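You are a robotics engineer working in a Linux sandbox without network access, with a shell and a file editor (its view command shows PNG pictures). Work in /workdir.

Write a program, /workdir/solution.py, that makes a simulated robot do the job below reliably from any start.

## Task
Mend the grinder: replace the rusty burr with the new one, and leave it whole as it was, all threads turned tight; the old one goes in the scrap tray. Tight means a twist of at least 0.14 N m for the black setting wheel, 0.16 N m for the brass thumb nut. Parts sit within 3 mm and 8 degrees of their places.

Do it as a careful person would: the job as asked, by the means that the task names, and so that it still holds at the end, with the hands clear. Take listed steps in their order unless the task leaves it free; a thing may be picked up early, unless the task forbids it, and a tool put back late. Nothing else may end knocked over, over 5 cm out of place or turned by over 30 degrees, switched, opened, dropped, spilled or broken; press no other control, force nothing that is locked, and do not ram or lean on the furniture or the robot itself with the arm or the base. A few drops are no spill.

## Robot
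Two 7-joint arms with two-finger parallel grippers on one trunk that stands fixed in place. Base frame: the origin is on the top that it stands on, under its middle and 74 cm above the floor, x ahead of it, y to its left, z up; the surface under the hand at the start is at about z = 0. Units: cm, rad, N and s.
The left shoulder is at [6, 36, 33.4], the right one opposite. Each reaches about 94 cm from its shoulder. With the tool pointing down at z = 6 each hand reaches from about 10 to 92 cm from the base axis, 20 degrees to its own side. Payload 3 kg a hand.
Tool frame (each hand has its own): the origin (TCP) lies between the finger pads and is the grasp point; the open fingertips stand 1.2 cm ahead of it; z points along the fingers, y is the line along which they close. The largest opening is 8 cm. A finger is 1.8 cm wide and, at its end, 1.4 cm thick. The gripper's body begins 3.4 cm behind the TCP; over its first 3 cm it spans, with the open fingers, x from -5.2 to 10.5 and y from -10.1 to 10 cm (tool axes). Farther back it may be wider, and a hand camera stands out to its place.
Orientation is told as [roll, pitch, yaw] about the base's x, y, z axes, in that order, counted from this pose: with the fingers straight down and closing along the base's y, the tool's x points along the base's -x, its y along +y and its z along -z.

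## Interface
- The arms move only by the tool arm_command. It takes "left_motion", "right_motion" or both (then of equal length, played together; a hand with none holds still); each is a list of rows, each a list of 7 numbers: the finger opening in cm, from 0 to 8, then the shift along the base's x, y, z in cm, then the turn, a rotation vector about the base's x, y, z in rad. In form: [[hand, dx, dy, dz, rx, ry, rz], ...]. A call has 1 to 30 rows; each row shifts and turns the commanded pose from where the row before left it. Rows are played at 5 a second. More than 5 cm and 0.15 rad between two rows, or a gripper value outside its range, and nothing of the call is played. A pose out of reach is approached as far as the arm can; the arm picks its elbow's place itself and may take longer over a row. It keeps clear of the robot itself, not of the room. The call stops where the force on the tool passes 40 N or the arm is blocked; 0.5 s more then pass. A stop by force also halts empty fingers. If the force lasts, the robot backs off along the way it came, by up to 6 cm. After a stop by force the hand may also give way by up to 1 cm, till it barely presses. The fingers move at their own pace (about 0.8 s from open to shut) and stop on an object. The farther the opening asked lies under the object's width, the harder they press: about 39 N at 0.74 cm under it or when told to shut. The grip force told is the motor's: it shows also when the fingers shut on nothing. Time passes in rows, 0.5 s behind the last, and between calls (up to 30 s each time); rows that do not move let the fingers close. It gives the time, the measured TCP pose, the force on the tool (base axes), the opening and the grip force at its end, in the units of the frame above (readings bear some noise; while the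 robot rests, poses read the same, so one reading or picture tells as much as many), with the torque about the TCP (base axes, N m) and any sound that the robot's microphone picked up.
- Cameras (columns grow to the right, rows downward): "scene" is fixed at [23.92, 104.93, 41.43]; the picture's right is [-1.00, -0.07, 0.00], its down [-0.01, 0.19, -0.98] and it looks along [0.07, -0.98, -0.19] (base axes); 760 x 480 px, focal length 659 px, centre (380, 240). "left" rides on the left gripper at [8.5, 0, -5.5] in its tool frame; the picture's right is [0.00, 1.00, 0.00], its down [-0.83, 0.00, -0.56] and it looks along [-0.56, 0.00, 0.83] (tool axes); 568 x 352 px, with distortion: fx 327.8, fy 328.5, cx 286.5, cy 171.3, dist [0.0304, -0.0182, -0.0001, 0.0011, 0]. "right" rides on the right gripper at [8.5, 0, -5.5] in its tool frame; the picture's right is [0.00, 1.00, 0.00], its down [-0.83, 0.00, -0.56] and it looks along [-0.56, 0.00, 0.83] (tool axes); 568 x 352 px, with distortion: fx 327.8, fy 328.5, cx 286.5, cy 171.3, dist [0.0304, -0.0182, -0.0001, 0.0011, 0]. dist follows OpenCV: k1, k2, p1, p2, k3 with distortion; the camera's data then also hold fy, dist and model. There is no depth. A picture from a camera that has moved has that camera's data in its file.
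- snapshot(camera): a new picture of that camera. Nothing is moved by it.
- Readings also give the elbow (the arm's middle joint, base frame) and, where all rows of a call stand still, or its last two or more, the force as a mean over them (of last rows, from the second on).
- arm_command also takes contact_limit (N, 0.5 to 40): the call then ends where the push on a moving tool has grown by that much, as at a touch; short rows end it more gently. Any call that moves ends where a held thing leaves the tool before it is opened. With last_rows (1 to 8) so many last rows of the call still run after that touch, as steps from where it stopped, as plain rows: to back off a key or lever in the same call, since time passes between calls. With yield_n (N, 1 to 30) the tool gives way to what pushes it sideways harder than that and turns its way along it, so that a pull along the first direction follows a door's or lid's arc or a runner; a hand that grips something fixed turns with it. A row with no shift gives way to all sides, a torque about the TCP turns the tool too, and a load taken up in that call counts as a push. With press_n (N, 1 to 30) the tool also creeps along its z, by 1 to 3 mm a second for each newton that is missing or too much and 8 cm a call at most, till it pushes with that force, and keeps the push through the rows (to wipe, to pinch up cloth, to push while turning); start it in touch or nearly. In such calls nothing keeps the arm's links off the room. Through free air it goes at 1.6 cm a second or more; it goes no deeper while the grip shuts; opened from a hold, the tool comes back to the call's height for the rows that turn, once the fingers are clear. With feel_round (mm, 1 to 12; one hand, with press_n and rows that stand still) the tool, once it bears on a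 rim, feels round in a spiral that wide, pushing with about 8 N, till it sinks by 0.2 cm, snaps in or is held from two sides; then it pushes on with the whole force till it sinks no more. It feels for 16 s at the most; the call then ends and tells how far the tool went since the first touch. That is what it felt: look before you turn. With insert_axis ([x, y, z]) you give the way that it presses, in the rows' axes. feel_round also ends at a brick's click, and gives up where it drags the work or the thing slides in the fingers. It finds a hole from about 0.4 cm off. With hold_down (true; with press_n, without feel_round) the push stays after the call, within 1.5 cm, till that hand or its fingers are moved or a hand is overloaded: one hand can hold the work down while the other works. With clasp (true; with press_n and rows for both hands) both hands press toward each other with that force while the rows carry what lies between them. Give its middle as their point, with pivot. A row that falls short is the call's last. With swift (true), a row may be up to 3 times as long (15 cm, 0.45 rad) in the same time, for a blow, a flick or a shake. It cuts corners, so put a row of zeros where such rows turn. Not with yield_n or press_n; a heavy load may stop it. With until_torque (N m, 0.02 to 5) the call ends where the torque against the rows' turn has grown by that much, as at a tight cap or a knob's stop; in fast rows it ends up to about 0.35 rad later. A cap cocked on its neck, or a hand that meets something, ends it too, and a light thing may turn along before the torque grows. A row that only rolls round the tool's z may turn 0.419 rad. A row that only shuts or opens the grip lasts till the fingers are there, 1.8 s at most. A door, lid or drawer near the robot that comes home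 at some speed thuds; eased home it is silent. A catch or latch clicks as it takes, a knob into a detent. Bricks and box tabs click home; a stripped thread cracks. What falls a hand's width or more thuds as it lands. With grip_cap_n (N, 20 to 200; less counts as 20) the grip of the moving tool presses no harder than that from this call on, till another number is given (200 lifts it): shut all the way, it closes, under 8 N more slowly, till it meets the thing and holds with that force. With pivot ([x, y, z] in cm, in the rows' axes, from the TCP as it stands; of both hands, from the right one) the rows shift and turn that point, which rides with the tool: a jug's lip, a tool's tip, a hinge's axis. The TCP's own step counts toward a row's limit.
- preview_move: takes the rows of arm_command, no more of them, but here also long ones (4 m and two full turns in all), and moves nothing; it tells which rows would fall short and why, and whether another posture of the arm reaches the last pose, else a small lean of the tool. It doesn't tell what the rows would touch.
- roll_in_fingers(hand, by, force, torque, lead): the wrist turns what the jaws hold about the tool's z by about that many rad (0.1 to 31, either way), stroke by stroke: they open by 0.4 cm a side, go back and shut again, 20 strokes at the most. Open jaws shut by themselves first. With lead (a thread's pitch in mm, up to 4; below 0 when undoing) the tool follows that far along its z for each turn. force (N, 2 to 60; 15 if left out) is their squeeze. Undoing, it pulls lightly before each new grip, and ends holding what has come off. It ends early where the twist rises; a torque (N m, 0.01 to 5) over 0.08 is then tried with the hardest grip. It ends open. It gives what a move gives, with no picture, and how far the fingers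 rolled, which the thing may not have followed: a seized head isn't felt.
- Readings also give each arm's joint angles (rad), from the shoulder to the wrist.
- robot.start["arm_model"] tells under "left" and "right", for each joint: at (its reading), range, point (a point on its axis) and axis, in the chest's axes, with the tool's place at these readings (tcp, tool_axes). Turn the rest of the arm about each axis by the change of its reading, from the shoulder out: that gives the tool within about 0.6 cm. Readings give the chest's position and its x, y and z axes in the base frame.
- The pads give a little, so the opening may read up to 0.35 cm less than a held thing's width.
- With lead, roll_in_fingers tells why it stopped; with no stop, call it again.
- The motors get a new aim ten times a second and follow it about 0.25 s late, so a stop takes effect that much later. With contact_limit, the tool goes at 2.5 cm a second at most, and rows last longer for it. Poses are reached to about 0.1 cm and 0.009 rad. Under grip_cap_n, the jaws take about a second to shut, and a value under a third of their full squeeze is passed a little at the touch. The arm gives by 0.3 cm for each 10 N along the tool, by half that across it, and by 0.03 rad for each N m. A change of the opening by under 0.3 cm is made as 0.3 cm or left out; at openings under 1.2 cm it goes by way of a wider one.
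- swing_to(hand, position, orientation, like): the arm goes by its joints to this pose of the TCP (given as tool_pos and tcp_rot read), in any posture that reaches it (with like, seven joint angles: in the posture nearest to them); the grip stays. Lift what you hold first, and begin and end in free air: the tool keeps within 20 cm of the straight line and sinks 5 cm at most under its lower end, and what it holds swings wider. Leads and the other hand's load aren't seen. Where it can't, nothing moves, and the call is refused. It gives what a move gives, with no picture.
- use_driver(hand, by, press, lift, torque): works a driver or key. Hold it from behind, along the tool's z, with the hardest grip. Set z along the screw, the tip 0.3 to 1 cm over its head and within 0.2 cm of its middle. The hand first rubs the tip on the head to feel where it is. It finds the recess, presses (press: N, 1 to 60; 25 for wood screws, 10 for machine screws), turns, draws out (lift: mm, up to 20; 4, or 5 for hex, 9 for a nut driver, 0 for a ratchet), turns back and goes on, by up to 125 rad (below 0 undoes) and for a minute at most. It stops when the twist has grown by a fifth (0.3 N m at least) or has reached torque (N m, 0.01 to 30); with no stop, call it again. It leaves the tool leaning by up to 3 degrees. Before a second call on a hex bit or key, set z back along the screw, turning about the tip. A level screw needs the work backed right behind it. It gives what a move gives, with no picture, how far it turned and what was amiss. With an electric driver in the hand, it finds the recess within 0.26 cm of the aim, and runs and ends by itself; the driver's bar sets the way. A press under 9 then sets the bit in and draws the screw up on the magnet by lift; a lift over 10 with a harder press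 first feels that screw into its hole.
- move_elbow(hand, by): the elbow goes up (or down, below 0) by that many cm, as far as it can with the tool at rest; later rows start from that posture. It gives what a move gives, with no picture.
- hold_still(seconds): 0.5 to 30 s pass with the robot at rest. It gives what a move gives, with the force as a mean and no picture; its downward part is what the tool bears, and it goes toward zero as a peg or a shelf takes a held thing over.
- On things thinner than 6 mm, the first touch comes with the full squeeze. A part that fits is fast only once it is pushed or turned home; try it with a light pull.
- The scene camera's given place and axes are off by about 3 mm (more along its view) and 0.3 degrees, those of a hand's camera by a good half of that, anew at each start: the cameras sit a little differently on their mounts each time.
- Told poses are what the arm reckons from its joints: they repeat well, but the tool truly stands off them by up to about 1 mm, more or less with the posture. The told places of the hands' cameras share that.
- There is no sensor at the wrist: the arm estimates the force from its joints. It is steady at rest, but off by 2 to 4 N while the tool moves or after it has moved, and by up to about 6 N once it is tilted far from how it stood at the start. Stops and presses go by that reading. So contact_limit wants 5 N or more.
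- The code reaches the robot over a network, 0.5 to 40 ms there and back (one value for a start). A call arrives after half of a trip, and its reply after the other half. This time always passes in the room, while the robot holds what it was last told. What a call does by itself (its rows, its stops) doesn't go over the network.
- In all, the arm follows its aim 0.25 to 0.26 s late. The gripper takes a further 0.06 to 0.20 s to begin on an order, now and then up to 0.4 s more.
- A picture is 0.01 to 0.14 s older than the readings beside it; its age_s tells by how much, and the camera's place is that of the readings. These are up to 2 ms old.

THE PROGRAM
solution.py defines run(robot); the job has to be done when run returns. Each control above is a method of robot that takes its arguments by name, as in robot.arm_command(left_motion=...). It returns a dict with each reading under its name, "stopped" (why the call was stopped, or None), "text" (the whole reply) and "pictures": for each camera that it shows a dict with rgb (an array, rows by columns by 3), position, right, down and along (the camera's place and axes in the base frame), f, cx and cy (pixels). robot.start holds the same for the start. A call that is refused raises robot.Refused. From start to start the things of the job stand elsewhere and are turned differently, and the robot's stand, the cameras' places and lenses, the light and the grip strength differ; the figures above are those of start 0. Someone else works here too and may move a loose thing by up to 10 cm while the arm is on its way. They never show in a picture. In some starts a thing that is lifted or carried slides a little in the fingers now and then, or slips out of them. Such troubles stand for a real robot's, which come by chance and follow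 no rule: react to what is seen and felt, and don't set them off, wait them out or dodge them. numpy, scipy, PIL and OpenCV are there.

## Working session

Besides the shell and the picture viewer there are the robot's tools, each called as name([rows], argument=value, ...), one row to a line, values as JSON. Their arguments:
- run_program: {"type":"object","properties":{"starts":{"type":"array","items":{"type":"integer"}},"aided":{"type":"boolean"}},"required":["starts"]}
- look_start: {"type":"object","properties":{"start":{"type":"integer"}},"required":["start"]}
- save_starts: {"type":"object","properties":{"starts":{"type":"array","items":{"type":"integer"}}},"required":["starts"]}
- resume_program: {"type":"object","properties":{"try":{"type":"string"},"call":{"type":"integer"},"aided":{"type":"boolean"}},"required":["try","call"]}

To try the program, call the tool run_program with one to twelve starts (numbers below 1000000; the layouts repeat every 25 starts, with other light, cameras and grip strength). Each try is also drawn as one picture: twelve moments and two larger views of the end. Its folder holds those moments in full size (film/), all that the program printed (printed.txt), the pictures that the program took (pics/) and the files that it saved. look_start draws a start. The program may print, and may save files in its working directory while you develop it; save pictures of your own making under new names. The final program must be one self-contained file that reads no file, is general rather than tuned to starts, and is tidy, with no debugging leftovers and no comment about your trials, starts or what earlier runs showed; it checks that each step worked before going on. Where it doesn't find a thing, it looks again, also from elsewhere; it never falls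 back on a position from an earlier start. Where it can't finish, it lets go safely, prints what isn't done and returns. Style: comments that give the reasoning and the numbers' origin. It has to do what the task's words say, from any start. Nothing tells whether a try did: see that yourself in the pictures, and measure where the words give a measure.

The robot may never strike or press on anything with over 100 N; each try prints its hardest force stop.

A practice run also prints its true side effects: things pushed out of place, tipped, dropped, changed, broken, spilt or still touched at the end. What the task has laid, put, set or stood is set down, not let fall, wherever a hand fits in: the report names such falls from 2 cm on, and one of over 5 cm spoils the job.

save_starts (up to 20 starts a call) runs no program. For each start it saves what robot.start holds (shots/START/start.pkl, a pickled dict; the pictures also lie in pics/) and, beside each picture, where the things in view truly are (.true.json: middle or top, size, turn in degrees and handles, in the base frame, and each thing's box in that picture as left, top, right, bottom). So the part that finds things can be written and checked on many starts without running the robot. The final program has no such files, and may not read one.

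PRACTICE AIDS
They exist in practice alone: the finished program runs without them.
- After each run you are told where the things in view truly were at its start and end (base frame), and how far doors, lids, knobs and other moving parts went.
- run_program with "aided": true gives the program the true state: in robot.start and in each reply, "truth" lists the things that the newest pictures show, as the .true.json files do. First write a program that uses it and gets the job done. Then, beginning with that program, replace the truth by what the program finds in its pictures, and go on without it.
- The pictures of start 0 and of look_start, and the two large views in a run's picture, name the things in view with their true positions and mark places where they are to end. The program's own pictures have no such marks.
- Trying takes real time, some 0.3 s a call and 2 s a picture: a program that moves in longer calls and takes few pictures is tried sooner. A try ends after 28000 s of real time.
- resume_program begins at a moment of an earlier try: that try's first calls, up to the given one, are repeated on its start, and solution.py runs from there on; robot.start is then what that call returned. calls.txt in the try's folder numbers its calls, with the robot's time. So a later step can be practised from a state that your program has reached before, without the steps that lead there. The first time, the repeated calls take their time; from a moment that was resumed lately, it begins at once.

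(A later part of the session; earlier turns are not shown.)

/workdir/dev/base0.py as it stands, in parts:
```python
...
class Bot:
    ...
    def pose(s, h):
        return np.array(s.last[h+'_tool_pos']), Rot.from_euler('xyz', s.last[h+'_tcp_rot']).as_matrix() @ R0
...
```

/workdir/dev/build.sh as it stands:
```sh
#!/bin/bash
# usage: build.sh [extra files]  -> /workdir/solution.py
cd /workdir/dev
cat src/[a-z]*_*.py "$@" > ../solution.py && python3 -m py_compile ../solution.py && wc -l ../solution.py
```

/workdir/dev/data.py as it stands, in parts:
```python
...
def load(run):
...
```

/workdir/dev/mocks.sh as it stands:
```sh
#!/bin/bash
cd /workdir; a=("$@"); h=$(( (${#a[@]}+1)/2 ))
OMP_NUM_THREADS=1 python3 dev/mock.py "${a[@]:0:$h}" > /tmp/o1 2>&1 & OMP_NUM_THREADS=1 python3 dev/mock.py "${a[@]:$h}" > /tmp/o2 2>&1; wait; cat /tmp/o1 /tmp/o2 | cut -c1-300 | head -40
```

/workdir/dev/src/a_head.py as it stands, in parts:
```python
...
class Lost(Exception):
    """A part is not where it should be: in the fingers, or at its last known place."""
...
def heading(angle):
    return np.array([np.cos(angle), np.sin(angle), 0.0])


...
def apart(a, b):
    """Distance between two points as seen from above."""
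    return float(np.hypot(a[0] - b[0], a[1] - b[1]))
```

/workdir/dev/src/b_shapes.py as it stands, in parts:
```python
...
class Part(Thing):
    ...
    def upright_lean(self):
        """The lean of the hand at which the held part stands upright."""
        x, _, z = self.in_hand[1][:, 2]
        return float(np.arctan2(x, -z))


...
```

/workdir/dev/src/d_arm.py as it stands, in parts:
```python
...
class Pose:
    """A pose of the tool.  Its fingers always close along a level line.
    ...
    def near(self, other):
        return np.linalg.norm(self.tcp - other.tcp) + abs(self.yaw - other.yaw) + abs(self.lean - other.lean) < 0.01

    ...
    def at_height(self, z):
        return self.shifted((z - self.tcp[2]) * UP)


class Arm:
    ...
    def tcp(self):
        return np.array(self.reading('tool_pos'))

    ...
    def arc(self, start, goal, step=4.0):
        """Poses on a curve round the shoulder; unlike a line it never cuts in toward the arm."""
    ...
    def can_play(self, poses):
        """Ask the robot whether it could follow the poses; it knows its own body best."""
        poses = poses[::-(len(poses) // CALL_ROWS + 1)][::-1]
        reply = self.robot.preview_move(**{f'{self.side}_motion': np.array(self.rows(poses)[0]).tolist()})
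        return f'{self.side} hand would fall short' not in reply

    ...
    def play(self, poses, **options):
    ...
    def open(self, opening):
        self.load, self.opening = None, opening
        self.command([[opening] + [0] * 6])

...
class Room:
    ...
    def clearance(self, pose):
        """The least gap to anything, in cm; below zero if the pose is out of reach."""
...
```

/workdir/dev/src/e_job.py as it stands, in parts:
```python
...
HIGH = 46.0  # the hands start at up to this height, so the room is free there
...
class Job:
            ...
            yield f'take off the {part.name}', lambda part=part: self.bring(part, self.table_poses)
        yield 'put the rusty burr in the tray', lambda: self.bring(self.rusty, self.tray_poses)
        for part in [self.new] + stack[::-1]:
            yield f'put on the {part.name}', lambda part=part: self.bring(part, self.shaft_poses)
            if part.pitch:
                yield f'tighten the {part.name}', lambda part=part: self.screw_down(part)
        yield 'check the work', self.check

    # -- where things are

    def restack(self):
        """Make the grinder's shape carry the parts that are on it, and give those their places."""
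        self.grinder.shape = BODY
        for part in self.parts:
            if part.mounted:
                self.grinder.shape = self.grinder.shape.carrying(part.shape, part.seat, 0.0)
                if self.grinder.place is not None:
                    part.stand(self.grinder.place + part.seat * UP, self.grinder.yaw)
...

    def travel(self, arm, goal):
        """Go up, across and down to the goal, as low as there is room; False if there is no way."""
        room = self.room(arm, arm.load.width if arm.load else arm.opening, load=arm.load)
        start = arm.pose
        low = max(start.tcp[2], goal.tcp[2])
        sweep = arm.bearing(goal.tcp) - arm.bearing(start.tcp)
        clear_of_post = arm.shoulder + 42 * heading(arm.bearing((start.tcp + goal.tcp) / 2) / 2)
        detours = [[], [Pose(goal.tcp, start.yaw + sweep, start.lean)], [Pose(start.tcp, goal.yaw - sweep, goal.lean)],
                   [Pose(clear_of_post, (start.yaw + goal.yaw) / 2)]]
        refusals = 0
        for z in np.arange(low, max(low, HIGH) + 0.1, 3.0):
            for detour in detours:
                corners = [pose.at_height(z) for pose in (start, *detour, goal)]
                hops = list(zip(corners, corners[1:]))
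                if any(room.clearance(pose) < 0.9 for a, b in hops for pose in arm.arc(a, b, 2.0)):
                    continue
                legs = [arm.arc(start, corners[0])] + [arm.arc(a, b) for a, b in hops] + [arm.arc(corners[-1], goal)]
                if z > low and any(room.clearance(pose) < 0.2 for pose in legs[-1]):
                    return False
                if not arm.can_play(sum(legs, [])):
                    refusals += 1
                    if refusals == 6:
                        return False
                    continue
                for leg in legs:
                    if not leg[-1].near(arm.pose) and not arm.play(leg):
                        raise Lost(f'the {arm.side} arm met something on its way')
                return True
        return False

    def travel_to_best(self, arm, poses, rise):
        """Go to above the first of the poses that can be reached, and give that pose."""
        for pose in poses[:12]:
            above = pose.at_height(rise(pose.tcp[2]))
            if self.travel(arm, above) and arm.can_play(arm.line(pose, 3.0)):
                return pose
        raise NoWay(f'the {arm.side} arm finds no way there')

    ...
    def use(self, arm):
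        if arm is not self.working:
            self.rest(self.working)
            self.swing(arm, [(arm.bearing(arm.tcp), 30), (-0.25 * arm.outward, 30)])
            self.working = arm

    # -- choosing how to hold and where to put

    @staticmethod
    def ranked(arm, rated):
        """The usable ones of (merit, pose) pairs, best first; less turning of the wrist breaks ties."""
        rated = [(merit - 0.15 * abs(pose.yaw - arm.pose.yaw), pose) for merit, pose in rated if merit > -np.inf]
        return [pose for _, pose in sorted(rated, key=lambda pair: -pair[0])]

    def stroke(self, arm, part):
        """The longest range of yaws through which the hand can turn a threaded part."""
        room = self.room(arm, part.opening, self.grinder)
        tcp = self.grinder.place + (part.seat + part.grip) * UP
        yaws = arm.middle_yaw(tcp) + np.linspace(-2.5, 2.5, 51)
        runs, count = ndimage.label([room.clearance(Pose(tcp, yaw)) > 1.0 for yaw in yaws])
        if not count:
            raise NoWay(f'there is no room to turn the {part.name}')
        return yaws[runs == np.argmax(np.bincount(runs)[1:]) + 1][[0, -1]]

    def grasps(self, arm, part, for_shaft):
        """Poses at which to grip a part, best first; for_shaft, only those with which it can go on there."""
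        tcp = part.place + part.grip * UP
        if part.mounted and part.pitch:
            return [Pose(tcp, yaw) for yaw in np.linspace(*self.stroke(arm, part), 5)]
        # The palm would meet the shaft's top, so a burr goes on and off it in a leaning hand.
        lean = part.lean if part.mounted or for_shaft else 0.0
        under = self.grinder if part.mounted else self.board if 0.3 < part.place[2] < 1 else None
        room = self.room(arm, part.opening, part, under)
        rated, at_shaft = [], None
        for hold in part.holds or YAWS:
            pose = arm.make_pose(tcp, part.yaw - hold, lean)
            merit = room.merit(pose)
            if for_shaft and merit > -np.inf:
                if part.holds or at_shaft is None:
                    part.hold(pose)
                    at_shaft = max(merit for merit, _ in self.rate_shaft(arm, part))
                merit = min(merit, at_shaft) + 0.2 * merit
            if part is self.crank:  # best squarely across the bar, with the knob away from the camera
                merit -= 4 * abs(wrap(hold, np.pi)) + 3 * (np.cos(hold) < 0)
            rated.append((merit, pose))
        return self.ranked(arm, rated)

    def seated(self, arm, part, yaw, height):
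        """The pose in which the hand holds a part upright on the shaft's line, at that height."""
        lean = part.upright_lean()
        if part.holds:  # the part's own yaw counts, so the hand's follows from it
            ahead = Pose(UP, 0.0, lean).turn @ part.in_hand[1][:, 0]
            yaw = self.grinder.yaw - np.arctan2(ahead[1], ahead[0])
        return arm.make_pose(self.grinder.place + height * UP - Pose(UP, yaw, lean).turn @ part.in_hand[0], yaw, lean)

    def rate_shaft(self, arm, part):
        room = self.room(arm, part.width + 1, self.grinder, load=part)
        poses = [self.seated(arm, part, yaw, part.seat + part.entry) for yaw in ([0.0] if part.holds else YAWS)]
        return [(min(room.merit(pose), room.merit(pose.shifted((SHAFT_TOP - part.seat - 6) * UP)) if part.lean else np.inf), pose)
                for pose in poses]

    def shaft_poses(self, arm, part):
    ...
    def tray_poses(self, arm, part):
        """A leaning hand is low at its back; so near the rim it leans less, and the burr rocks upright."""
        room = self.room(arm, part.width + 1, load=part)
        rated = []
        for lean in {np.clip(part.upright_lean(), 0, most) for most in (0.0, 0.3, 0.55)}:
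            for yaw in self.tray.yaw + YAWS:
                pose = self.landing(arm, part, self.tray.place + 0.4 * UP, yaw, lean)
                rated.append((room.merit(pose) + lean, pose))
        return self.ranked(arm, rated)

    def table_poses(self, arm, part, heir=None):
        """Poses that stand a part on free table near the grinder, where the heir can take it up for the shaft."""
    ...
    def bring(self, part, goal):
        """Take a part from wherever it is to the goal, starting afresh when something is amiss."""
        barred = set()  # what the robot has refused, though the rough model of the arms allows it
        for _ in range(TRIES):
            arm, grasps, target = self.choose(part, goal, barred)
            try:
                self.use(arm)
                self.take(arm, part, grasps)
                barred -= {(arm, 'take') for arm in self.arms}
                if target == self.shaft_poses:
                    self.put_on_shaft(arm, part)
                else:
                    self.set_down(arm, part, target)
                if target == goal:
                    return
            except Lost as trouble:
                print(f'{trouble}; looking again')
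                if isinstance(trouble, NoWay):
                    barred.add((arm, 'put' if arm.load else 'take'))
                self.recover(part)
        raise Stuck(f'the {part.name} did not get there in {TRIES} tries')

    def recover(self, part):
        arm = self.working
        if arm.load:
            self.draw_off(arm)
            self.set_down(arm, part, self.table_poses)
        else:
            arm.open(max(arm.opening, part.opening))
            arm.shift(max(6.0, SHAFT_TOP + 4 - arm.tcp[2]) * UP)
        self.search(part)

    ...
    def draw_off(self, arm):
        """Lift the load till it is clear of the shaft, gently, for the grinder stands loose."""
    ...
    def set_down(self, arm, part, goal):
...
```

View /workdir/v/m1.png

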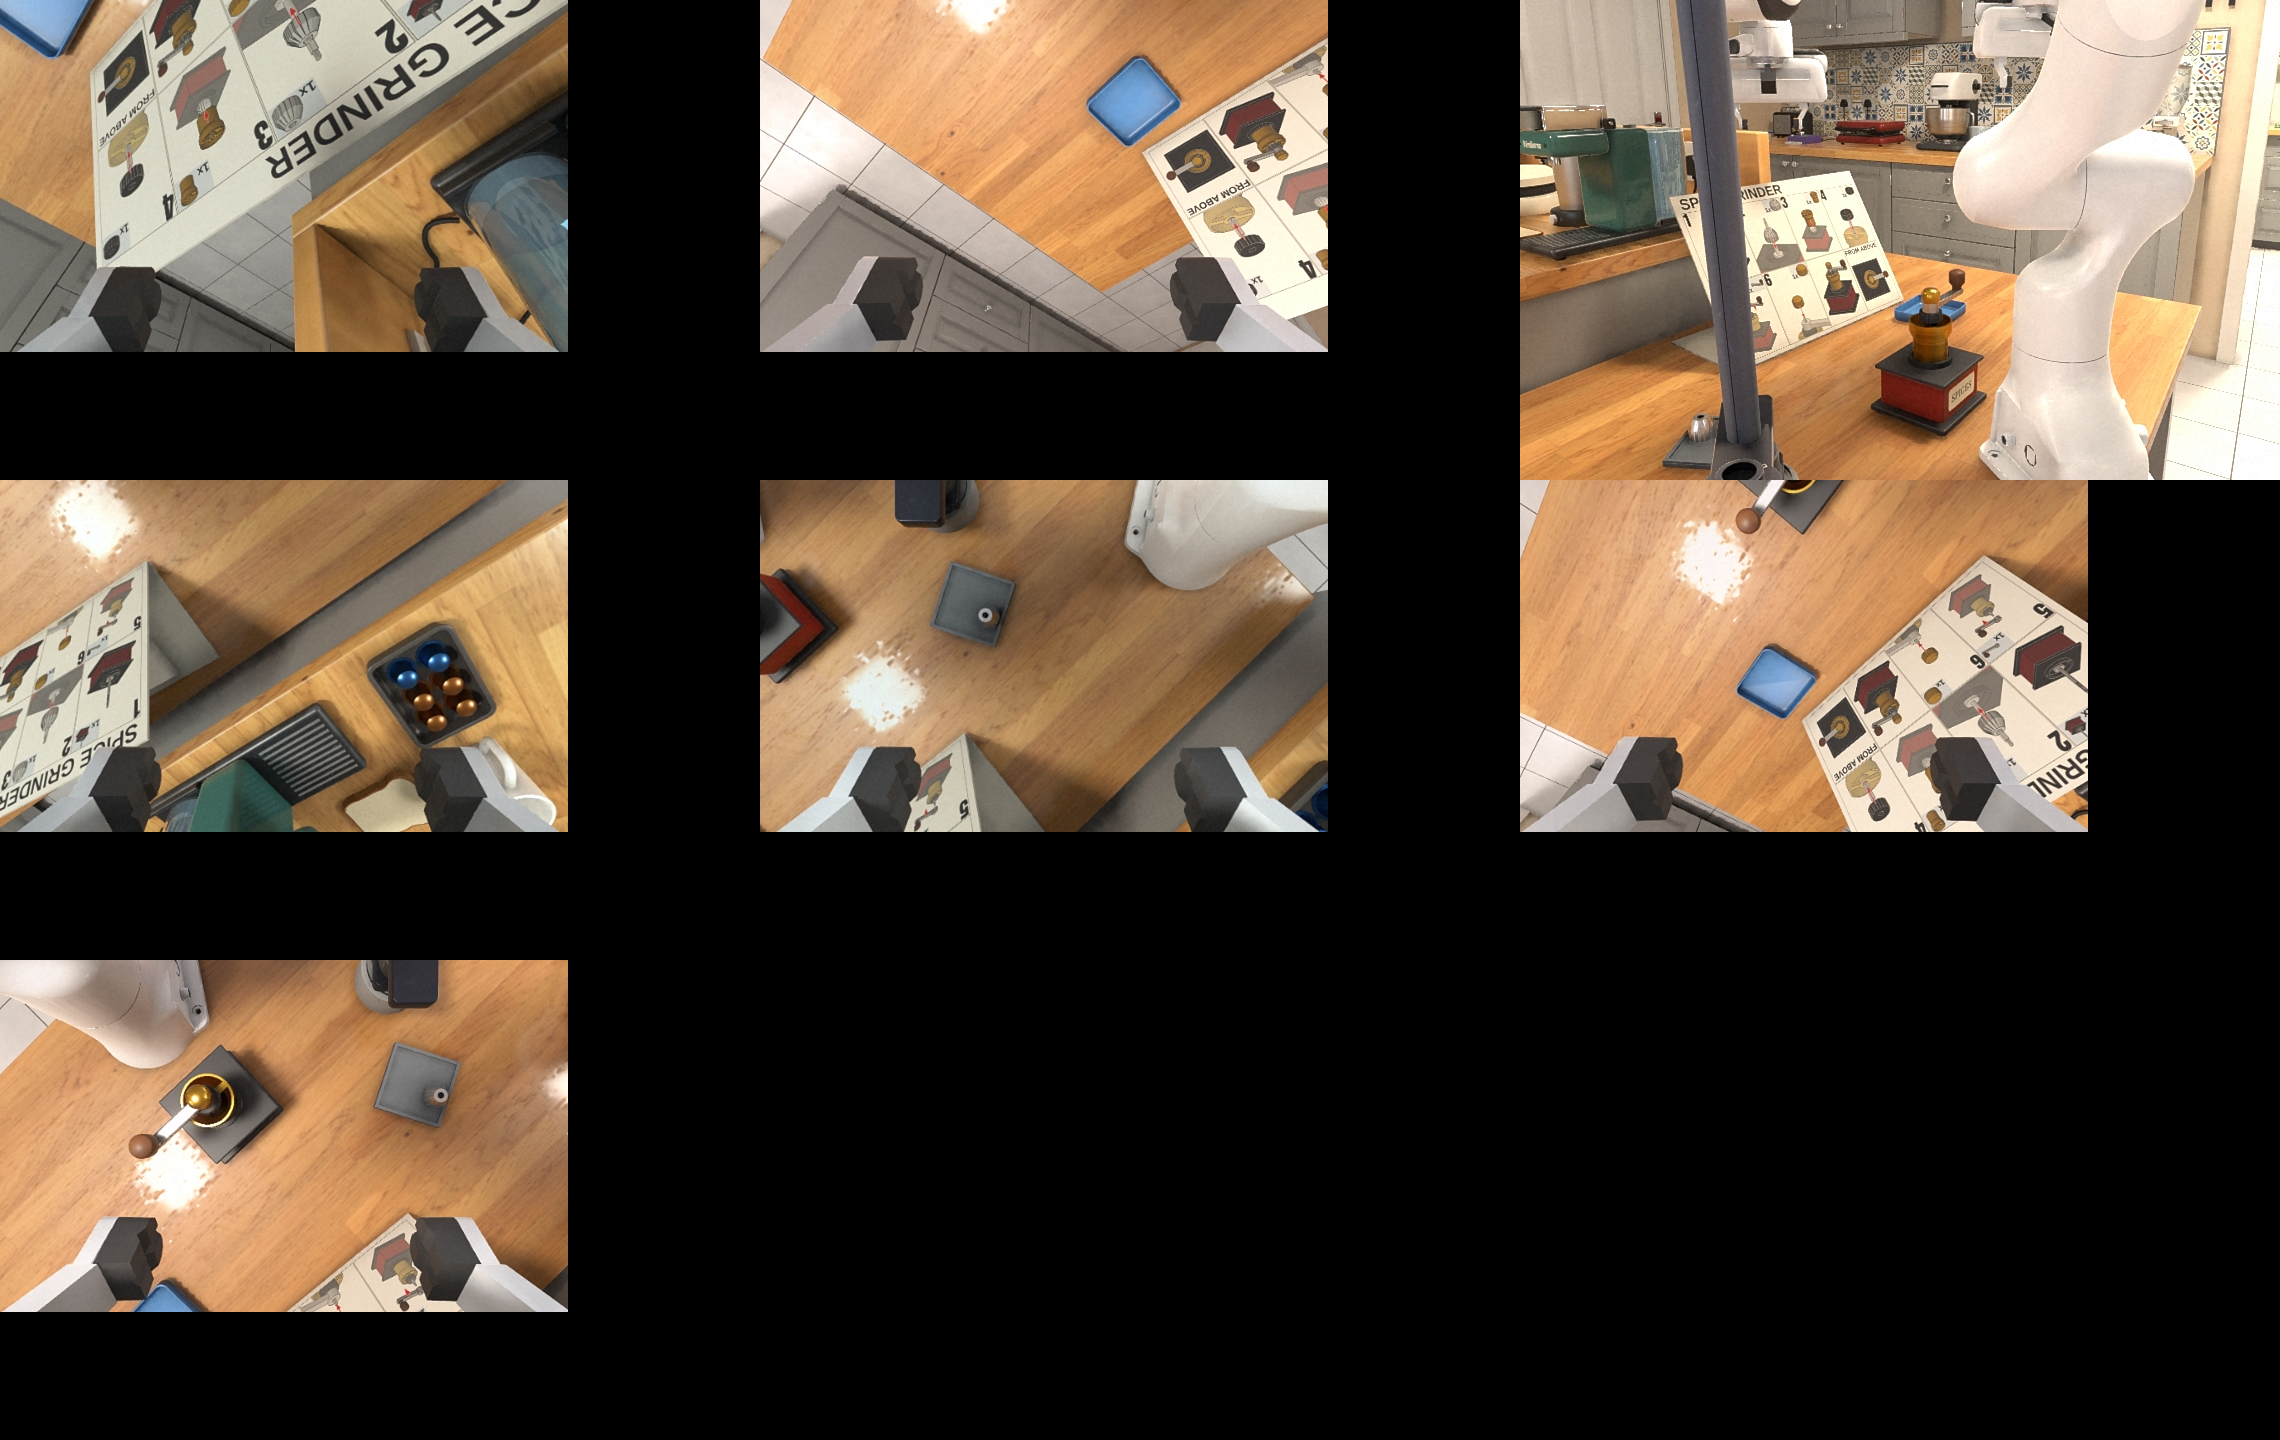

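```bash
cd /workdir; python3 - <<'EOF'
import re
p='dev/src/e_job.py'; s=open(p).read()
a=s.index("    def travel(self, arm, goal):"); b=s.index("    def travel_to_best(")
s=s[:a]+'''    @staticmethod
    def ways(arm, goal):
        """The corners of ways up, across and down to the goal, short ways first.

        Across is either straight round the shoulder, with the hand turning early, evenly or late,
        or by a detour that swings nearer to the shoulder or farther from it.
        """
        start, ways = arm.pose, []
        low = max(start.tcp[2], goal.tcp[2])
        bearing, sweep = arm.bearing(start.tcp), arm.bearing(goal.tcp) - arm.bearing(start.tcp)
        rolls = start.yaw, (start.yaw + goal.yaw - sweep) / 2, goal.yaw - sweep
        detours = [[], [Pose(goal.tcp, start.yaw + sweep, start.lean)], [Pose(start.tcp, goal.yaw - sweep, goal.lean)]]
        for reach in (32, 40, 48):
            for roll in rolls:
                detours.append([Pose(arm.shoulder + reach * heading(bearing + k * sweep), roll + k * sweep) for k in (0.2, 0.8)])
                detours.append([Pose(arm.shoulder + reach * heading((bearing + sweep / 2) / 2), roll + sweep / 2)])
        for z in np.arange(low, max(low, HIGH) + 0.1, 3.0):
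            for detour in detours:
                corners = [pose.at_height(z) for pose in (start, *detour, goal)]
                length = sum(apart(a.tcp, b.tcp) for a, b in zip(corners, corners[1:]))
                ways.append((length + 2 * z + 5 * len(detour), corners))
        return [corners for _, corners in sorted(ways, key=lambda way: way[0])]

    def travel(self, arm, goal):
        """Take the hand to a pose by the shortest way that is clear; False if there is none."""
        room = self.room(arm, arm.load.width if arm.load else arm.opening, load=arm.load)
        start, refusals = arm.pose, 0
        for corners in self.ways(arm, goal):
            hops = list(zip(corners, corners[1:]))
            if any(room.clearance(pose) < 0.9 for a, b in hops[::-1] for pose in arm.arc(a, b, 2.0)[::-1]):
                continue
            legs = [arm.arc(start, corners[0])] + [arm.arc(a, b) for a, b in hops] + [arm.arc(corners[-1], goal)]
            if any(room.clearance(pose) < 0.2 for pose in legs[0][1:] + legs[-1]):
                continue
            if not arm.can_play(sum(legs, [])):
                refusals += 1
                if refusals == 8:
                    break
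                continue
            for leg in legs:
                if not leg[-1].near(arm.pose) and not arm.play(leg):
                    raise Lost(f'the {arm.side} arm met something on its way')
            return True
        return False

'''+s[b:]
s=s.replace('''                if isinstance(trouble, NoWay):
                    barred.add((arm, 'put' if arm.load else 'take'))
                self.recover(part)''','''                if isinstance(trouble, NoWay):
                    barred.add((arm, 'put' if arm.load else 'take'))
                self.recover(part, self.other(arm) if (arm, 'put') in barred else None)''')
s=s.replace('''    def recover(self, part):
        arm = self.working
        if arm.load:
            self.draw_off(arm)
            self.set_down(arm, part, self.table_poses)''','''    def recover(self, part, heir):
        arm = self.working
        if arm.load:
            self.draw_off(arm)
            self.set_down(arm, part, lambda *how: self.table_poses(*how, heir))''')
s=s.replace('''    # -- where things are
''','''    def other(self, arm):
        return self.arms[arm is self.arms[0]]

    # -- where things are
''')
s=s.replace("for lean in {np.clip(part.upright_lean(), 0, most) for most in (0.0, 0.3, 0.55)}:","for lean in {round(np.clip(part.upright_lean(), 0, most), 2) for most in (0.0, 0.3, 0.55)}:")
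open(p,'w').write(s)
EOF
dev/build.sh aid.py; time dev/mocks.sh 25 26 28 30 33 35 38 39 42 44 45 49
```

```text
1480 ../solution.py
25 g [27.8 21.3] rrrrrrrrrrrrrr DONE cpu 18 t 577 calls 434 {'thumb n': [29, 4], 'crank': [17, 8], 'setting': [35, 11], 'hopper': [11, 18]} [19, 19, 19, 24, 19, 19]
26 g [27.5 -7.2] llllllllllllll DONE cpu 19 t 570 calls 434 {'thumb n': [13, -16], 'crank': [28, -24], 'setting': [41, -15], 'hopper': [22, -23]} [19, 19, 19, 24, 19, 19]
28 g [25.  -4.4] llllllllllllll DONE cpu 17 t 570 calls 434 {'thumb n': [38, -17], 'crank': [27, -22], 'setting': [11, -13], 'hopper': [16, -19]} [19, 19, 19, 24, 19, 19]
30 g [11.9 15.6] rrrrrrlrrrrrrr DONE cpu 17 t 610 calls 459 {'thumb n': [30, 14], 'crank': [24, 2], 'setting': [32, 2], 'hopper': [28, 21]} [19, 19, 19, 24, 22, 19]
33 g [ 21.8 -12.5] lllllrrlllllll DONE cpu 20 t 606 calls 463 {'thumb n': [33, -27], 'crank': [34, -19], 'setting': [28, -32], 'hopper': [7, -15]} [19, 19, 19, 30, 19, 22]
35 g [22.4 20.1] rrrrrrrrrrrrrr DONE cpu 12 t 576 calls 436 {'thumb n': [32, 4], 'crank': [21, 1], 'setting': [37, 12], 'hopper': [9, 11]} [22, 19, 19, 24, 19, 19]
38 g [13.2 16.3] rrrrrrlrrrrrrr DONE cpu 100 t 648 calls 492 {'thumb n': [31, 13], 'crank': [24, 2], 'setting': [34, 1], 'hopper': [27, 22], 'new bur': [21, -7]} [19, 19, 19, 24, 19, 19]
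     ['the right arm finds no']
39 g [ 18.8 -15.8] lllllrrlllllll DONE cpu 16 t 645 calls 490 {'thumb n': [39, -20], 'crank': [30, -28], 'setting': [33, -15], 'hopper': [28, -7], 'rusty b': [25, 19]} [22, 19, 19, 24, 40, 19]
     ['the left arm finds no ']
42 g [17.1 14. ] rrrrrrrrrrrrrr DONE cpu 17 t 575 calls 435 {'thumb n': [35, 8], 'crank': [28, -2], 'setting': [37, 14], 'hopper': [21, -1]} [19, 19, 19, 24, 19, 19]
44 g [20.4 20.7] rrrrrrrrrrrrrr DONE cpu 19 t 592 calls 438 {'thumb n': [34, 8], 'crank': [21, 2], 'setting': [37, 22], 'hopper': [30, -3]} [19, 19, 19, 24, 22, 19]
45 g [ 17.8 -16.2] llllllllllllll DONE cpu 18 t 581 calls 434 {'thumb n': [36, -14], 'crank': [26, -2], 'setting': [32, -25], 'hopper': [22, 2]} [19, 19, 19, 24, 19, 19]
49 g [ 18.9 -23.8] llllllllllllll DONE cpu 26 t 701 calls 561 {'thumb n': [26, -8], 'crank': [35, -19], 'setting': [34, -33], 'hopper': [10, -11]} [19, 19, 19, 24, 22, 19]
real	3m20.036s
user	5m0.185s
sys	0m2.523s
```

run_program(starts=[26,44,49], aided=true)

```text
start 26: the program ran to its end; ended at 412 s after 322 calls; force stops 0; side effects: none; picture: runs/021_start26/film.png
truly, at the start (base frame, cm): grinder body middle [27.5, -7.2, 8.3], turned -39.0 degrees; new burr middle [11.5, 5.5, 1.9], turned -62.0 degrees; brass hopper middle [27.5, -7.2, 10.0], turned -39.0 degrees; crank middle [30.4, -9.5, 16.3], turned -39.0 degrees; black setting wheel middle [27.5, -7.2, 13.7], turned -39.0 degrees; brass thumb nut middle [27.5, -7.2, 16.4], turned -39.0 degrees; scrap top [53.4, -27.3, 0.4], turned -39.0 degrees; coffee maker brew button middle [59.0, 27.2, 37.2], slid to -0.0 (shut 0.0, open 0.3); coffee maker water tank middle [66.3, 24.2, 27.7], turned -135.0 degrees; coffee maker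 power button middle [63.3, 31.5, 37.2], slid to -0.0 (shut 0.0, open 0.3); coffee maker lid middle [54.4, 36.2, 39.9], turned to -0.0 degrees (shut 0.0, open 85.0); spice grinder leaflet middle [51.6, 3.9, 13.3], turned -42.0 degrees; capsule coffee maker middle [59.4, 31.1, 28.5], turned -135.0 degrees; scrap tray middle [53.4, -27.3, 1.1], turned -39.0 degrees; capsule coffee maker socket switch middle [81.7, 17.8, 30.9], turned to 9.0 degrees (shut -9.0, open 9.0); capsule coffee maker plug middle [83.0, 20.2, 27.5], turned -135.0 degrees
truly, at the end (base frame, cm): grinder body middle [27.5, -7.2, 8.3], turned -39.0 degrees; brass hopper middle [27.4, -7.2, 10.0], turned -40.0 degrees; crank middle [30.6, -26.7, 1.9], turned -45.0 degrees; black setting wheel middle [43.3, -8.2, 0.6], turned -162.0 degrees; brass thumb nut middle [13.0, -16.0, 0.9], turned 58.0 degrees; rusty burr middle [53.4, -27.2, 1.7], turned -160.0 degrees; scrap top [53.4, -27.3, 0.4], turned -39.0 degrees; spice grinder leaflet middle [51.9, 4.3, 13.3], turned -45.0 degrees; scrap tray middle [53.4, -27.3, 1.1], turned -39.0 degrees; coffee maker water tank middle [66.4, 24.1, 27.7], turned -135.0 degrees
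truly, parts that move: coffee maker brew button slides from 0 (shut) to 3 (open) mm: -0 at the start, -0 to -0 on the way, -0 at the end; coffee maker power button slides from 0 (shut) to 3 (open) mm: -0 at the start, -0 to -0 on the way, -0 at the end; coffee maker lid turns from 0 (shut) to 85 (open) degrees: -0 at the start, -0 to -0 on the way, -0 at the end; capsule coffee maker socket switch turns from -9 (shut) to 9 (open) degrees: 9 at the start, 9 to 9 on the way, 9 at the end
STOPPED put on the setting wheel: no hand can get at the setting wheel

start 44: the program ran to its end; ended at 598 s after 485 calls; force stops 0; side effects: none; picture: runs/021_start44/film.png
truly, at the start (base frame, cm): grinder body middle [20.4, 20.7, 8.3], turned -87.0 degrees; new burr middle [38.3, 40.1, 1.9], turned -75.0 degrees; brass hopper middle [20.4, 20.7, 10.0], turned -87.0 degrees; crank middle [20.6, 17.1, 16.3], turned -87.0 degrees; black setting wheel middle [20.4, 20.7, 13.7], turned -87.0 degrees; brass thumb nut middle [20.4, 20.7, 16.4], turned -87.0 degrees; scrap top [38.8, -17.0, 0.4], turned -94.0 degrees; coffee maker brew button middle [81.0, 17.5, 37.2], slid to -0.0 (shut 0.0, open 0.3); spares board middle [38.3, 40.1, 0.5], turned -75.0 degrees; coffee maker water tank middle [84.0, 10.2, 27.7], turned 180.0 degrees; spice grinder leaflet middle [59.9, 15.5, 13.3], turned -97.0 degrees; coffee maker lid middle [84.0, 27.1, 39.9], turned to -0.0 degrees (shut 0.0, open 85.0); capsule coffee maker middle [84.0, 20.0, 28.5], turned 180.0 degrees
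truly, at the end (base frame, cm): grinder body middle [20.4, 20.7, 8.3], turned -87.0 degrees; new burr middle [20.4, 20.7, 9.0], turned 105.0 degrees; brass hopper middle [20.4, 20.7, 10.0], turned -87.0 degrees; crank middle [20.6, 17.1, 16.3], turned -87.0 degrees; black setting wheel middle [20.4, 20.7, 13.7], turned 133.0 degrees; brass thumb nut middle [20.4, 20.7, 16.4], turned -49.0 degrees; rusty burr middle [38.4, -17.2, 1.7], turned -78.0 degrees; scrap top [38.8, -17.0, 0.4], turned -94.0 degrees; spares board middle [38.3, 40.1, 0.5], turned -75.0 degrees; spice grinder leaflet middle [59.9, 15.5, 13.3], turned -97.0 degrees
truly, parts that move: coffee maker brew button slides from 0 (shut) to 3 (open) mm: -0 at the start, -0 to -0 on the way, -0 at the end; coffee maker lid turns from 0 (shut) to 85 (open) degrees: -0 at the start, -0 to -0 on the way, -0 at the end
DONE cpu 24

start 49: the program ran to its end; ended at 42 s after 89 calls; force stops 0; side effects: none; picture: runs/021_start49/film.png
truly, at the start (base frame, cm): grinder body middle [18.9, -23.8, 8.3], turned -47.0 degrees; new burr middle [17.3, 6.5, 1.9], turned 90.0 degrees; brass hopper middle [18.9, -23.8, 10.0], turned -47.0 degrees; crank middle [21.4, -26.4, 16.3], turned -47.0 degrees; black setting wheel middle [18.9, -23.8, 13.7], turned -47.0 degrees; brass thumb nut middle [18.9, -23.8, 16.4], turned -47.0 degrees; scrap top [51.6, -32.7, 0.4], turned -44.0 degrees; coffee maker brew button middle [59.0, 20.1, 37.2], slid to -0.0 (shut 0.0, open 0.3); coffee maker water tank middle [66.3, 17.1, 27.7], turned -135.0 degrees; spice grinder leaflet middle [55.2, -7.1, 13.3], turned -51.0 degrees; capsule coffee maker middle [59.4, 24.0, 28.5], turned -135.0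 degrees; coffee maker lid middle [54.3, 29.1, 39.9], turned to -0.0 degrees (shut 0.0, open 85.0); capsule coffee maker cord middle [78.0, 12.9, 18.9]; capsule coffee maker plug middle [83.0, 13.1, 27.5], turned -135.0 degrees; frother jug middle [74.2, 33.2, 26.0], turned 45.0 degrees
truly, at the end (base frame, cm): grinder body middle [18.9, -23.8, 8.3], turned -47.0 degrees; new burr middle [17.3, 6.5, 1.9], turned 90.0 degrees; brass hopper middle [18.9, -23.8, 10.0], turned -47.0 degrees; crank middle [21.4, -26.4, 16.3], turned -47.0 degrees; black setting wheel middle [18.9, -23.8, 13.7], turned -47.0 degrees; brass thumb nut middle [18.9, -23.8, 16.4], turned -47.0 degrees; rusty burr middle [18.9, -23.8, 9.0], turned -47.0 degrees; scrap top [51.6, -32.7, 0.4], turned -44.0 degrees; coffee maker lid middle [54.3, 29.1, 39.9], turned to -0.0 degrees (shut 0.0, open 85.0); coffee maker brew button middle [59.0, 20.1, 37.2], slid to -0.0 (shut 0.0, open 0.3); mild coffee capsule middle [39.1, 39.6, 18.8], turned -136.0 degrees; capsule coffee maker middle [59.4, 24.0, 28.5], turned -135.0 degrees; mild coffee capsule middle [36.4, 42.3, 18.8], turned -136.0 degrees; dark coffee capsule middle [41.7, 42.4, 18.8], turned -135.0 degrees; capsule tray middle [40.3, 43.1, 18.3], turned -135.0 degrees; dark coffee capsule middle [39.1, 45.0, 18.8], turned -136.0 degrees
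truly, parts that move: coffee maker brew button slides from 0 (shut) to 3 (open) mm: -0 at the start, -0 to -0 on the way, -0 at the end; coffee maker lid turns from 0 (shut) to 85 (open) degrees: -0 at the start, -0 to -0 on the way, -0 at the end
STOPPED take off the thumb nut: there is no room to turn the thumb nut
```

```bash
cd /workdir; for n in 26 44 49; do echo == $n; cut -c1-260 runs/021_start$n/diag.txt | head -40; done
```

```text
== 26
find the things ok t=49 call 36 l
take off the thumb nut ok t=131 call 92 l
take off the crank ok t=154 call 113 l
take off the setting wheel ok t=228 call 161 l
   stop 178 take off the hopper stopped in row 1 (left hand): the arm was blocked (forearm on something outside); the comm
   stop 179 take off the hopper stopped in row 1 (left hand): the arm was blocked (forearm on something outside); the comm
   stop 180 take off the hopper stopped in row 13 (left hand): the arm was blocked (forearm on something outside); the com
take off the hopper ok t=259 call 183 l
put the rusty burr in the tray ok t=286 call 205 l
   stop 214 put on the new burr stopped in row 6 (left hand): the arm was blocked; the commanded pose is now the measured 
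the fingers met something on their way to the new burr; looking again
   found new burr was [11.5  5.5  0.6] {'name': 'new burr', 'centre': [11.5, 5.5, 1.9], 'size': [3.3, 3.3, 2.6], 'yaw': -62.0, 'tilt': 0, 'foot_top_z': [0.6, 3.2], 'n': 223}
put on the new burr ok t=340 call 249 l
   stop 257 put on the hopper stopped in row 13 (left hand): the arm was blocked (forearm on something outside); the com
the fingers met something on their way to the hopper; looking again
   preview 260 put on the hopper row 5, 6, 7, 8, 9, 10, 11, 12, 13, 14 (row 5: the arm would meet the other arm; short by 0.0 cm and 0.105 rad; no clear posture re
   preview 261 put on the hopper row 6, 7, 8, 9, 10, 11, 12, 13, 14, 15 (row 6: the arm would meet the other arm; short by 0.0 cm and 0.122 rad; no clear posture r
   preview 262 put on the hopper row 5, 6, 7, 8, 9, 10, 11, 12, 13, 14 (row 5: the arm would meet the other arm; short by 0.0 cm and 0.105 rad; no clear posture re
   preview 263 put on the hopper row 6, 7, 8, 9, 10, 11, 12, 13, 14, 15 (row 6: the arm would meet the other arm; short by 0.0 cm and 0.122 rad; no clear posture r
   preview 264 put on the hopper row 7, 8, 9, 10, 11, 12, 13, 14, 15, 16 (row 7: the arm would meet the other arm; short by 0.0 cm and 0.14 rad; no clear posture r
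   preview 265 put on the hopper row 6, 7, 8, 9, 10, 11, 12, 13, 14, 15 (row 6: the arm would meet the other arm; short by 0.0 cm and 0.122 rad; no clear posture r
   preview 266 put on the hopper row 7, 8, 9, 10, 11, 12, 13, 14, 15, 16, 17, 18, 19, 20 (row 7: the arm would meet the other arm; short by 0.0 cm and 0.105 rad; n
   preview 267 put on the hopper row 8, 9, 10, 11, 12, 13, 14, 15, 16, 17, 18, 19, 20, 21 (row 8: the arm would meet the other arm; short by 0.0 cm and 0.122 rad; 
   preview 269 put on the hopper row 4, 5, 6, 7 (row 4: the arm would meet the other arm; short by 1.4 cm and 0.105 rad; no clear posture reaches the last pose fro
   preview 270 put on the hopper row 8, 9 (row 8: the arm would meet the other arm; short by 0.0 cm and 0.07 rad; no clear posture reaches the last pose from here;
   preview 271 put on the hopper row 5, 6, 7, 8 (row 5: the arm would meet the other arm; short by 1.5 cm and 0.105 rad; no clear posture reaches the last pose fro
   preview 272 put on the hopper row 9, 10 (row 9: the arm would meet the other arm; short by 0.0 cm and 0.105 rad; no clear posture reaches the last pose from her
   preview 273 put on the hopper row 5, 6, 7, 8 (row 5: the arm would meet the other arm; short by 1.5 cm and 0.105 rad; no clear posture reaches the last pose fro
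   preview 274 put on the hopper row 9, 10 (row 9: the arm would meet the other arm; short by 0.0 cm and 0.105 rad; no clear posture reaches the last pose from her
   preview 275 put on the hopper row 4, 5, 6, 7, 8 (row 4: the arm would meet the other arm; short by 0.0 cm and 0.052 rad; no clear posture reaches the last pose 
   preview 276 put on the hopper row 6, 7, 8, 9 (row 6: the arm would meet the other arm; short by 1.5 cm and 0.105 rad; no clear posture reaches the last pose fro
   found hopper was [ 22.  -22.7   0. ] {'name': 'brass hopper', 'centre': [22.0, -22.7, 2.9], 'size': [5.7, 5.7, 5.9], 'yaw': -100.0, 'tilt': 0, 'foot_top_z': [0.0, 5.9], 'n': 277}
   stop 303 put on the hopper stopped in row 2 (left hand): it sank and bears again, or is held from two sides; the comm
put on the hopper ok t=398 call 305 l
the setting wheel is not where it was; looking again
   found setting wheel was [ 41.  -15.9   0. ] {'name': 'black setting wheel', 'centre': [43.3, -8.2, 0.6], 'size': [3.1, 3.1, 1.3], 'yaw': -162.0, 'tilt': 0, 'foot_top_z': [0.0, 1.3], 'n': 320}
STOPPED put on the setting wheel: no hand can get at the setting wheel
== 44
   preview 19 find the things row 13, 14, 15 (row 13: the arm would meet the other arm; short by 2.5 cm and 0.209 rad; another posture of the arm reaches the la
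   preview 20 find the things row 7, 8, 9, 10, 11, 12, 13, 14, 15, 16, 17, 18, 19 (row 7: the arm would meet the other arm; short by 1.1 cm and 0.052 rad; anoth
   preview 21 find the things row 17, 18, 19 (row 17: the arm would meet the other arm; short by 3.3 cm and 0.035 rad; another posture of the arm reaches the la
   preview 22 find the things row 13, 14, 15, 16 (row 13: the arm would meet the other arm; short by 0.9 cm and 0.07 rad; another posture of the arm reaches the
   preview 23 find the things row 6, 7, 8, 9, 10, 11, 12, 13, 14, 15, 16, 17, 18, 19 (row 6: the arm would meet the other arm; short by 0.5 cm and 0.0 rad; anot
   preview 24 find the things row 17, 18, 19 (row 17: the arm would meet the other arm; short by 4.3 cm and 0.035 rad; another posture of the arm reaches the la
   preview 25 find the things row 13, 14, 15, 16 (row 13: the arm would meet the other arm; short by 1.0 cm and 0.087 rad; another posture of the arm reaches th
   preview 26 find the things row 15, 16, 17, 18 (row 15: the arm would meet the other arm; short by 0.3 cm and 0.035 rad; another posture of the arm reaches th
   preview 27 find the things row 11, 12 (row 11: the arm would meet the other arm; short by 1.2 cm and 0.035 rad; another posture of the arm reaches the last p
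   preview 28 find the things row 13, 14, 15, 16, 17 (row 13: the arm would meet the other arm; short by 0.0 cm and 0.14 rad; another posture of the arm reaches
   preview 29 find the things row 16, 17 (row 16: the arm would meet the other arm; short by 1.1 cm and 0.017 rad; another posture of the arm reaches the last p
   preview 30 find the things row 11, 12 (row 11: the arm would meet the other arm; short by 1.7 cm and 0.035 rad; another posture of the arm reaches the last p
   preview 31 find the things row 12, 13, 14, 15, 16, 17 (row 12: the arm would meet the other arm; short by 0.5 cm and 0.0 rad; another posture of the arm reac
   preview 32 find the things row 16, 17 (row 16: the arm would meet the other arm; short by 1.5 cm and 0.017 rad; another posture of the arm reaches the last p
   preview 33 find the things row 12, 13 (row 12: the arm would meet the other arm; short by 2.0 cm and 0.052 rad; another posture of the arm reaches the last p
   preview 34 find the things row 15, 16 (row 15: the arm would meet the other arm; short by 1.6 cm and 0.017 rad; another posture of the arm reaches the last p
   preview 35 find the things row 17, 18, 19, 20 (row 17: the arm would meet the other arm; short by 2.3 cm and 0.262 rad; another posture of the arm reaches th
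   preview 36 find the things row 7, 8, 9, 10, 11, 12, 13, 14, 15, 16, 17, 18, 19, 20, 21, 22, 23, 24 (row 7: the arm would meet the other arm; short by 1.1 cm 
   preview 37 find the things row 22 (row 22: the arm would meet the other arm; short by 3.1 cm and 0.017 rad; another posture of the arm reaches the last pose)
   preview 38 find the things row 17, 18, 19, 20, 21 (row 17: the arm would meet the other arm; short by 1.7 cm and 0.192 rad; another posture of the arm reache
   preview 39 find the things row 6, 7, 8, 9, 10, 11, 12, 13, 14, 15, 16, 17, 18, 19, 20, 21, 22, 23, 24 (row 6: the arm would meet the other arm; short by 0.5 
   preview 40 find the things row 21, 22, 23 (row 21: the arm would meet the other arm; short by 2.9 cm and 0.035 rad; another posture of the arm reaches the la
   preview 41 find the things row 17, 18, 19, 20, 21, 22 (row 17: the arm would meet the other arm; short by 1.1 cm and 0.122 rad; another posture of the arm re
   preview 42 find the things row 18, 19, 20, 21, 22 (row 18: the arm would meet the other arm; short by 2.0 cm and 0.314 rad; another posture of the arm reache
find the things ok t=35 call 49 r
take off the thumb nut ok t=116 call 103 r
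take off the crank ok t=142 call 126 r
take off the setting wheel ok t=216 call 173 r
take off the hopper ok t=243 call 196 r
put the rusty burr in the tray ok t=276 call 219 r
   preview 236 put on the new burr row 14, 15, 16, 17, 18, 19, 20 (row 14: the arm would meet the other arm; short by 0.5 cm and 0.14 rad; another posture of the arm
   stop 251 put on the new burr stopped in row 2 (right hand): it sank and bears again, or is held from two sides; the com
put on the new burr ok t=323 call 253 r
put on the hopper ok t=354 call 281 r
put on the setting wheel ok t=378 call 307 r
setting wheel: 4.2 turns, twists [ 0.15  0.17 -0.03  0.26  0.03  0.37]
tighten the setting wheel ok t=456 call 368 r
   stop 392 put on the crank stopped in row 2 (right hand): it sank and bears again, or is held from two sides; the com
put on the crank ok t=488 call 394 r
put on the thumb nut ok t=510 call 419 r
== 49
   preview 19 find the things row 23 (row 23: the arm would meet the other arm; short by 3.0 cm and 0.035 rad; no clear posture reaches the last pose from here;
   preview 20 find the things row 15 (row 15: the arm would meet the other arm; short by 3.3 cm and 0.14 rad; no clear posture reaches the last pose from here; 
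   preview 21 find the things row 13, 14, 15, 16, 17, 18, 19, 20, 21, 22, 23 (row 13: the arm would meet the other arm; short by 3.8 cm and 0.052 rad; no clear 
   preview 22 find the things row 23 (row 23: the arm would meet the other arm; short by 3.0 cm and 0.035 rad; no clear posture reaches the last pose from here;
   preview 23 find the things row 15, 16 (row 15: the arm would meet the other arm; short by 0.4 cm and 0.017 rad; no clear posture reaches the last pose from h
   preview 24 find the things row 18, 19 (row 18: the arm would meet the other arm; short by 1.0 cm and 0.052 rad; no clear posture reaches the last pose from h
   preview 25 find the things row 18, 19 (row 18: the arm would meet the other arm; short by 0.3 cm and 0.0 rad; no clear posture reaches the last pose from her
   preview 26 find the things row 22, 23 (row 22: the arm would meet the other arm; short by 0.3 cm and 0.0 rad; no clear posture reaches the last pose from her
   preview 27 find the things row 16, 17, 18 (row 16: the arm would meet the other arm; short by 3.1 cm and 0.035 rad; no clear posture reaches the last pose fr
   preview 28 find the things row 22, 23, 24, 25, 26, 27, 28 (row 22: the arm would meet the other arm; short by 1.6 cm and 0.105 rad; no clear posture reaches 
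   preview 29 find the things row 7, 8, 9, 10, 11, 12, 13, 14, 15, 16, 17, 18 (row 7: the arm would meet the other arm; short by 4.0 cm and 0.175 rad; no clear 
   preview 30 find the things row 16, 17, 18 (row 16: the arm would meet the other arm; short by 4.2 cm and 0.035 rad; no clear posture reaches the last pose fr
   preview 31 find the things row 23, 24 (row 23: the arm would meet the other arm; short by 2.1 cm and 0.14 rad; no clear posture reaches the last pose from he
   preview 32 find the things row 13, 14, 15, 16 (row 13: the arm would meet the other arm; short by 0.6 cm and 0.052 rad; no clear posture reaches the last pos
   preview 33 find the things row 24, 25 (row 24: the arm would meet the other arm; short by 1.2 cm and 0.052 rad; no clear posture reaches the last pose from h
   preview 34 find the things row 16, 17, 18 (row 16: the arm would meet the other arm; short by 6.5 cm and 0.035 rad; no clear posture reaches the last pose fr
   preview 35 find the things row 14, 15, 16 (row 14: the arm would meet the other arm; short by 4.2 cm and 0.035 rad; another posture of the arm reaches the la
   preview 36 find the things row 18, 19, 20, 21, 22, 23, 24, 25 (row 18: the arm would meet the other arm; short by 1.1 cm and 0.052 rad; another posture of th
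   preview 37 find the things row 7, 8, 9, 10, 11, 12, 13, 14, 15, 16, 17 (row 7: the arm would meet the other arm; short by 4.0 cm and 0.052 rad; another postu
   preview 38 find the things row 14, 15, 16, 17 (row 14: the arm would meet the other arm; short by 3.1 cm and 0.035 rad; another posture of the arm reaches th
   preview 39 find the things row 19, 20 (row 19: the arm would meet the other arm; short by 1.6 cm and 0.087 rad; another posture of the arm reaches the last p
   preview 40 find the things row 22, 23 (row 22: the arm would meet the other arm; short by 1.9 cm and 0.122 rad; another posture of the arm reaches the last p
   preview 41 find the things row 20, 21 (row 20: the arm would meet the other arm; short by 0.3 cm and 0.017 rad; another posture of the arm reaches the last p
   preview 42 find the things row 13, 14, 15, 16 (row 13: the arm would meet the other arm; short by 0.3 cm and 0.0 rad; another posture of the arm reaches the 
   preview 43 find the things row 17, 18, 19, 20 (row 17: the arm would meet the other arm; short by 3.1 cm and 0.035 rad; another posture of the arm reaches th
   preview 44 find the things row 12, 13, 14, 15, 16 (row 12: the arm would meet the other arm; short by 1.9 cm and 0.157 rad; another posture of the arm reache
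   preview 45 find the things row 7, 8, 9, 10, 11, 12, 13, 14, 15, 16, 17, 18, 19, 20, 21 (row 7: the arm would meet the other arm; short by 4.0 cm and 0.052 ra
   preview 46 find the things row 18, 19, 20, 21 (row 18: the arm would meet the other arm; short by 7.1 cm and 0.087 rad; another posture of the arm reaches th
   preview 47 find the things row 13, 14, 15, 16, 17 (row 13: the arm would meet the other arm; short by 3.8 cm and 0.297 rad; another posture of the arm reache
   preview 48 find the things row 14, 15, 16, 17, 18 (row 14: the arm would meet the other arm; short by 1.9 cm and 0.192 rad; another posture of the arm reache
   preview 49 find the things row 13, 14, 15, 16, 17 (row 13: the arm would meet the other arm; short by 0.6 cm and 0.035 rad; another posture of the arm reache
   preview 50 find the things row 17, 18, 19, 20 (row 17: the arm would meet the other arm; short by 4.8 cm and 0.017 rad; another posture of the arm reaches th
find the things ok t=24 call 50 l
   preview 52 take off the thumb nut row 16, 17, 18 (row 16: the arm would meet the other arm; short by 4.3 cm and 0.035 rad; another posture of the arm reaches the la
   preview 53 take off the thumb nut row 22, 23 (row 22: the arm would meet the other arm; short by 1.6 cm and 0.105 rad; another posture of the arm reaches the last p
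   preview 54 take off the thumb nut row 7, 8, 9, 10, 11, 12, 13, 14, 15, 16, 17, 18, 19 (row 7: the arm would meet the other arm; short by 3.8 cm and 0.052 rad; anoth
   preview 55 take off the thumb nut row 16, 17, 18, 19 (row 16: the arm would meet the other arm; short by 3.4 cm and 0.035 rad; another posture of the arm reaches th
   preview 56 take off the thumb nut row 12, 13, 14, 15, 16 (row 12: the arm would meet the other arm; short by 1.9 cm and 0.122 rad; another posture of the arm reache
   preview 57 take off the thumb nut row 14, 15, 16, 17 (row 14: the arm would meet the other arm; short by 2.3 cm and 0.192 rad; another posture of the arm reaches th
   preview 58 take off the thumb nut row 12, 13, 14, 15 (row 12: the arm would meet the other arm; short by 1.4 cm and 0.052 rad; another posture of the arm reaches th
```

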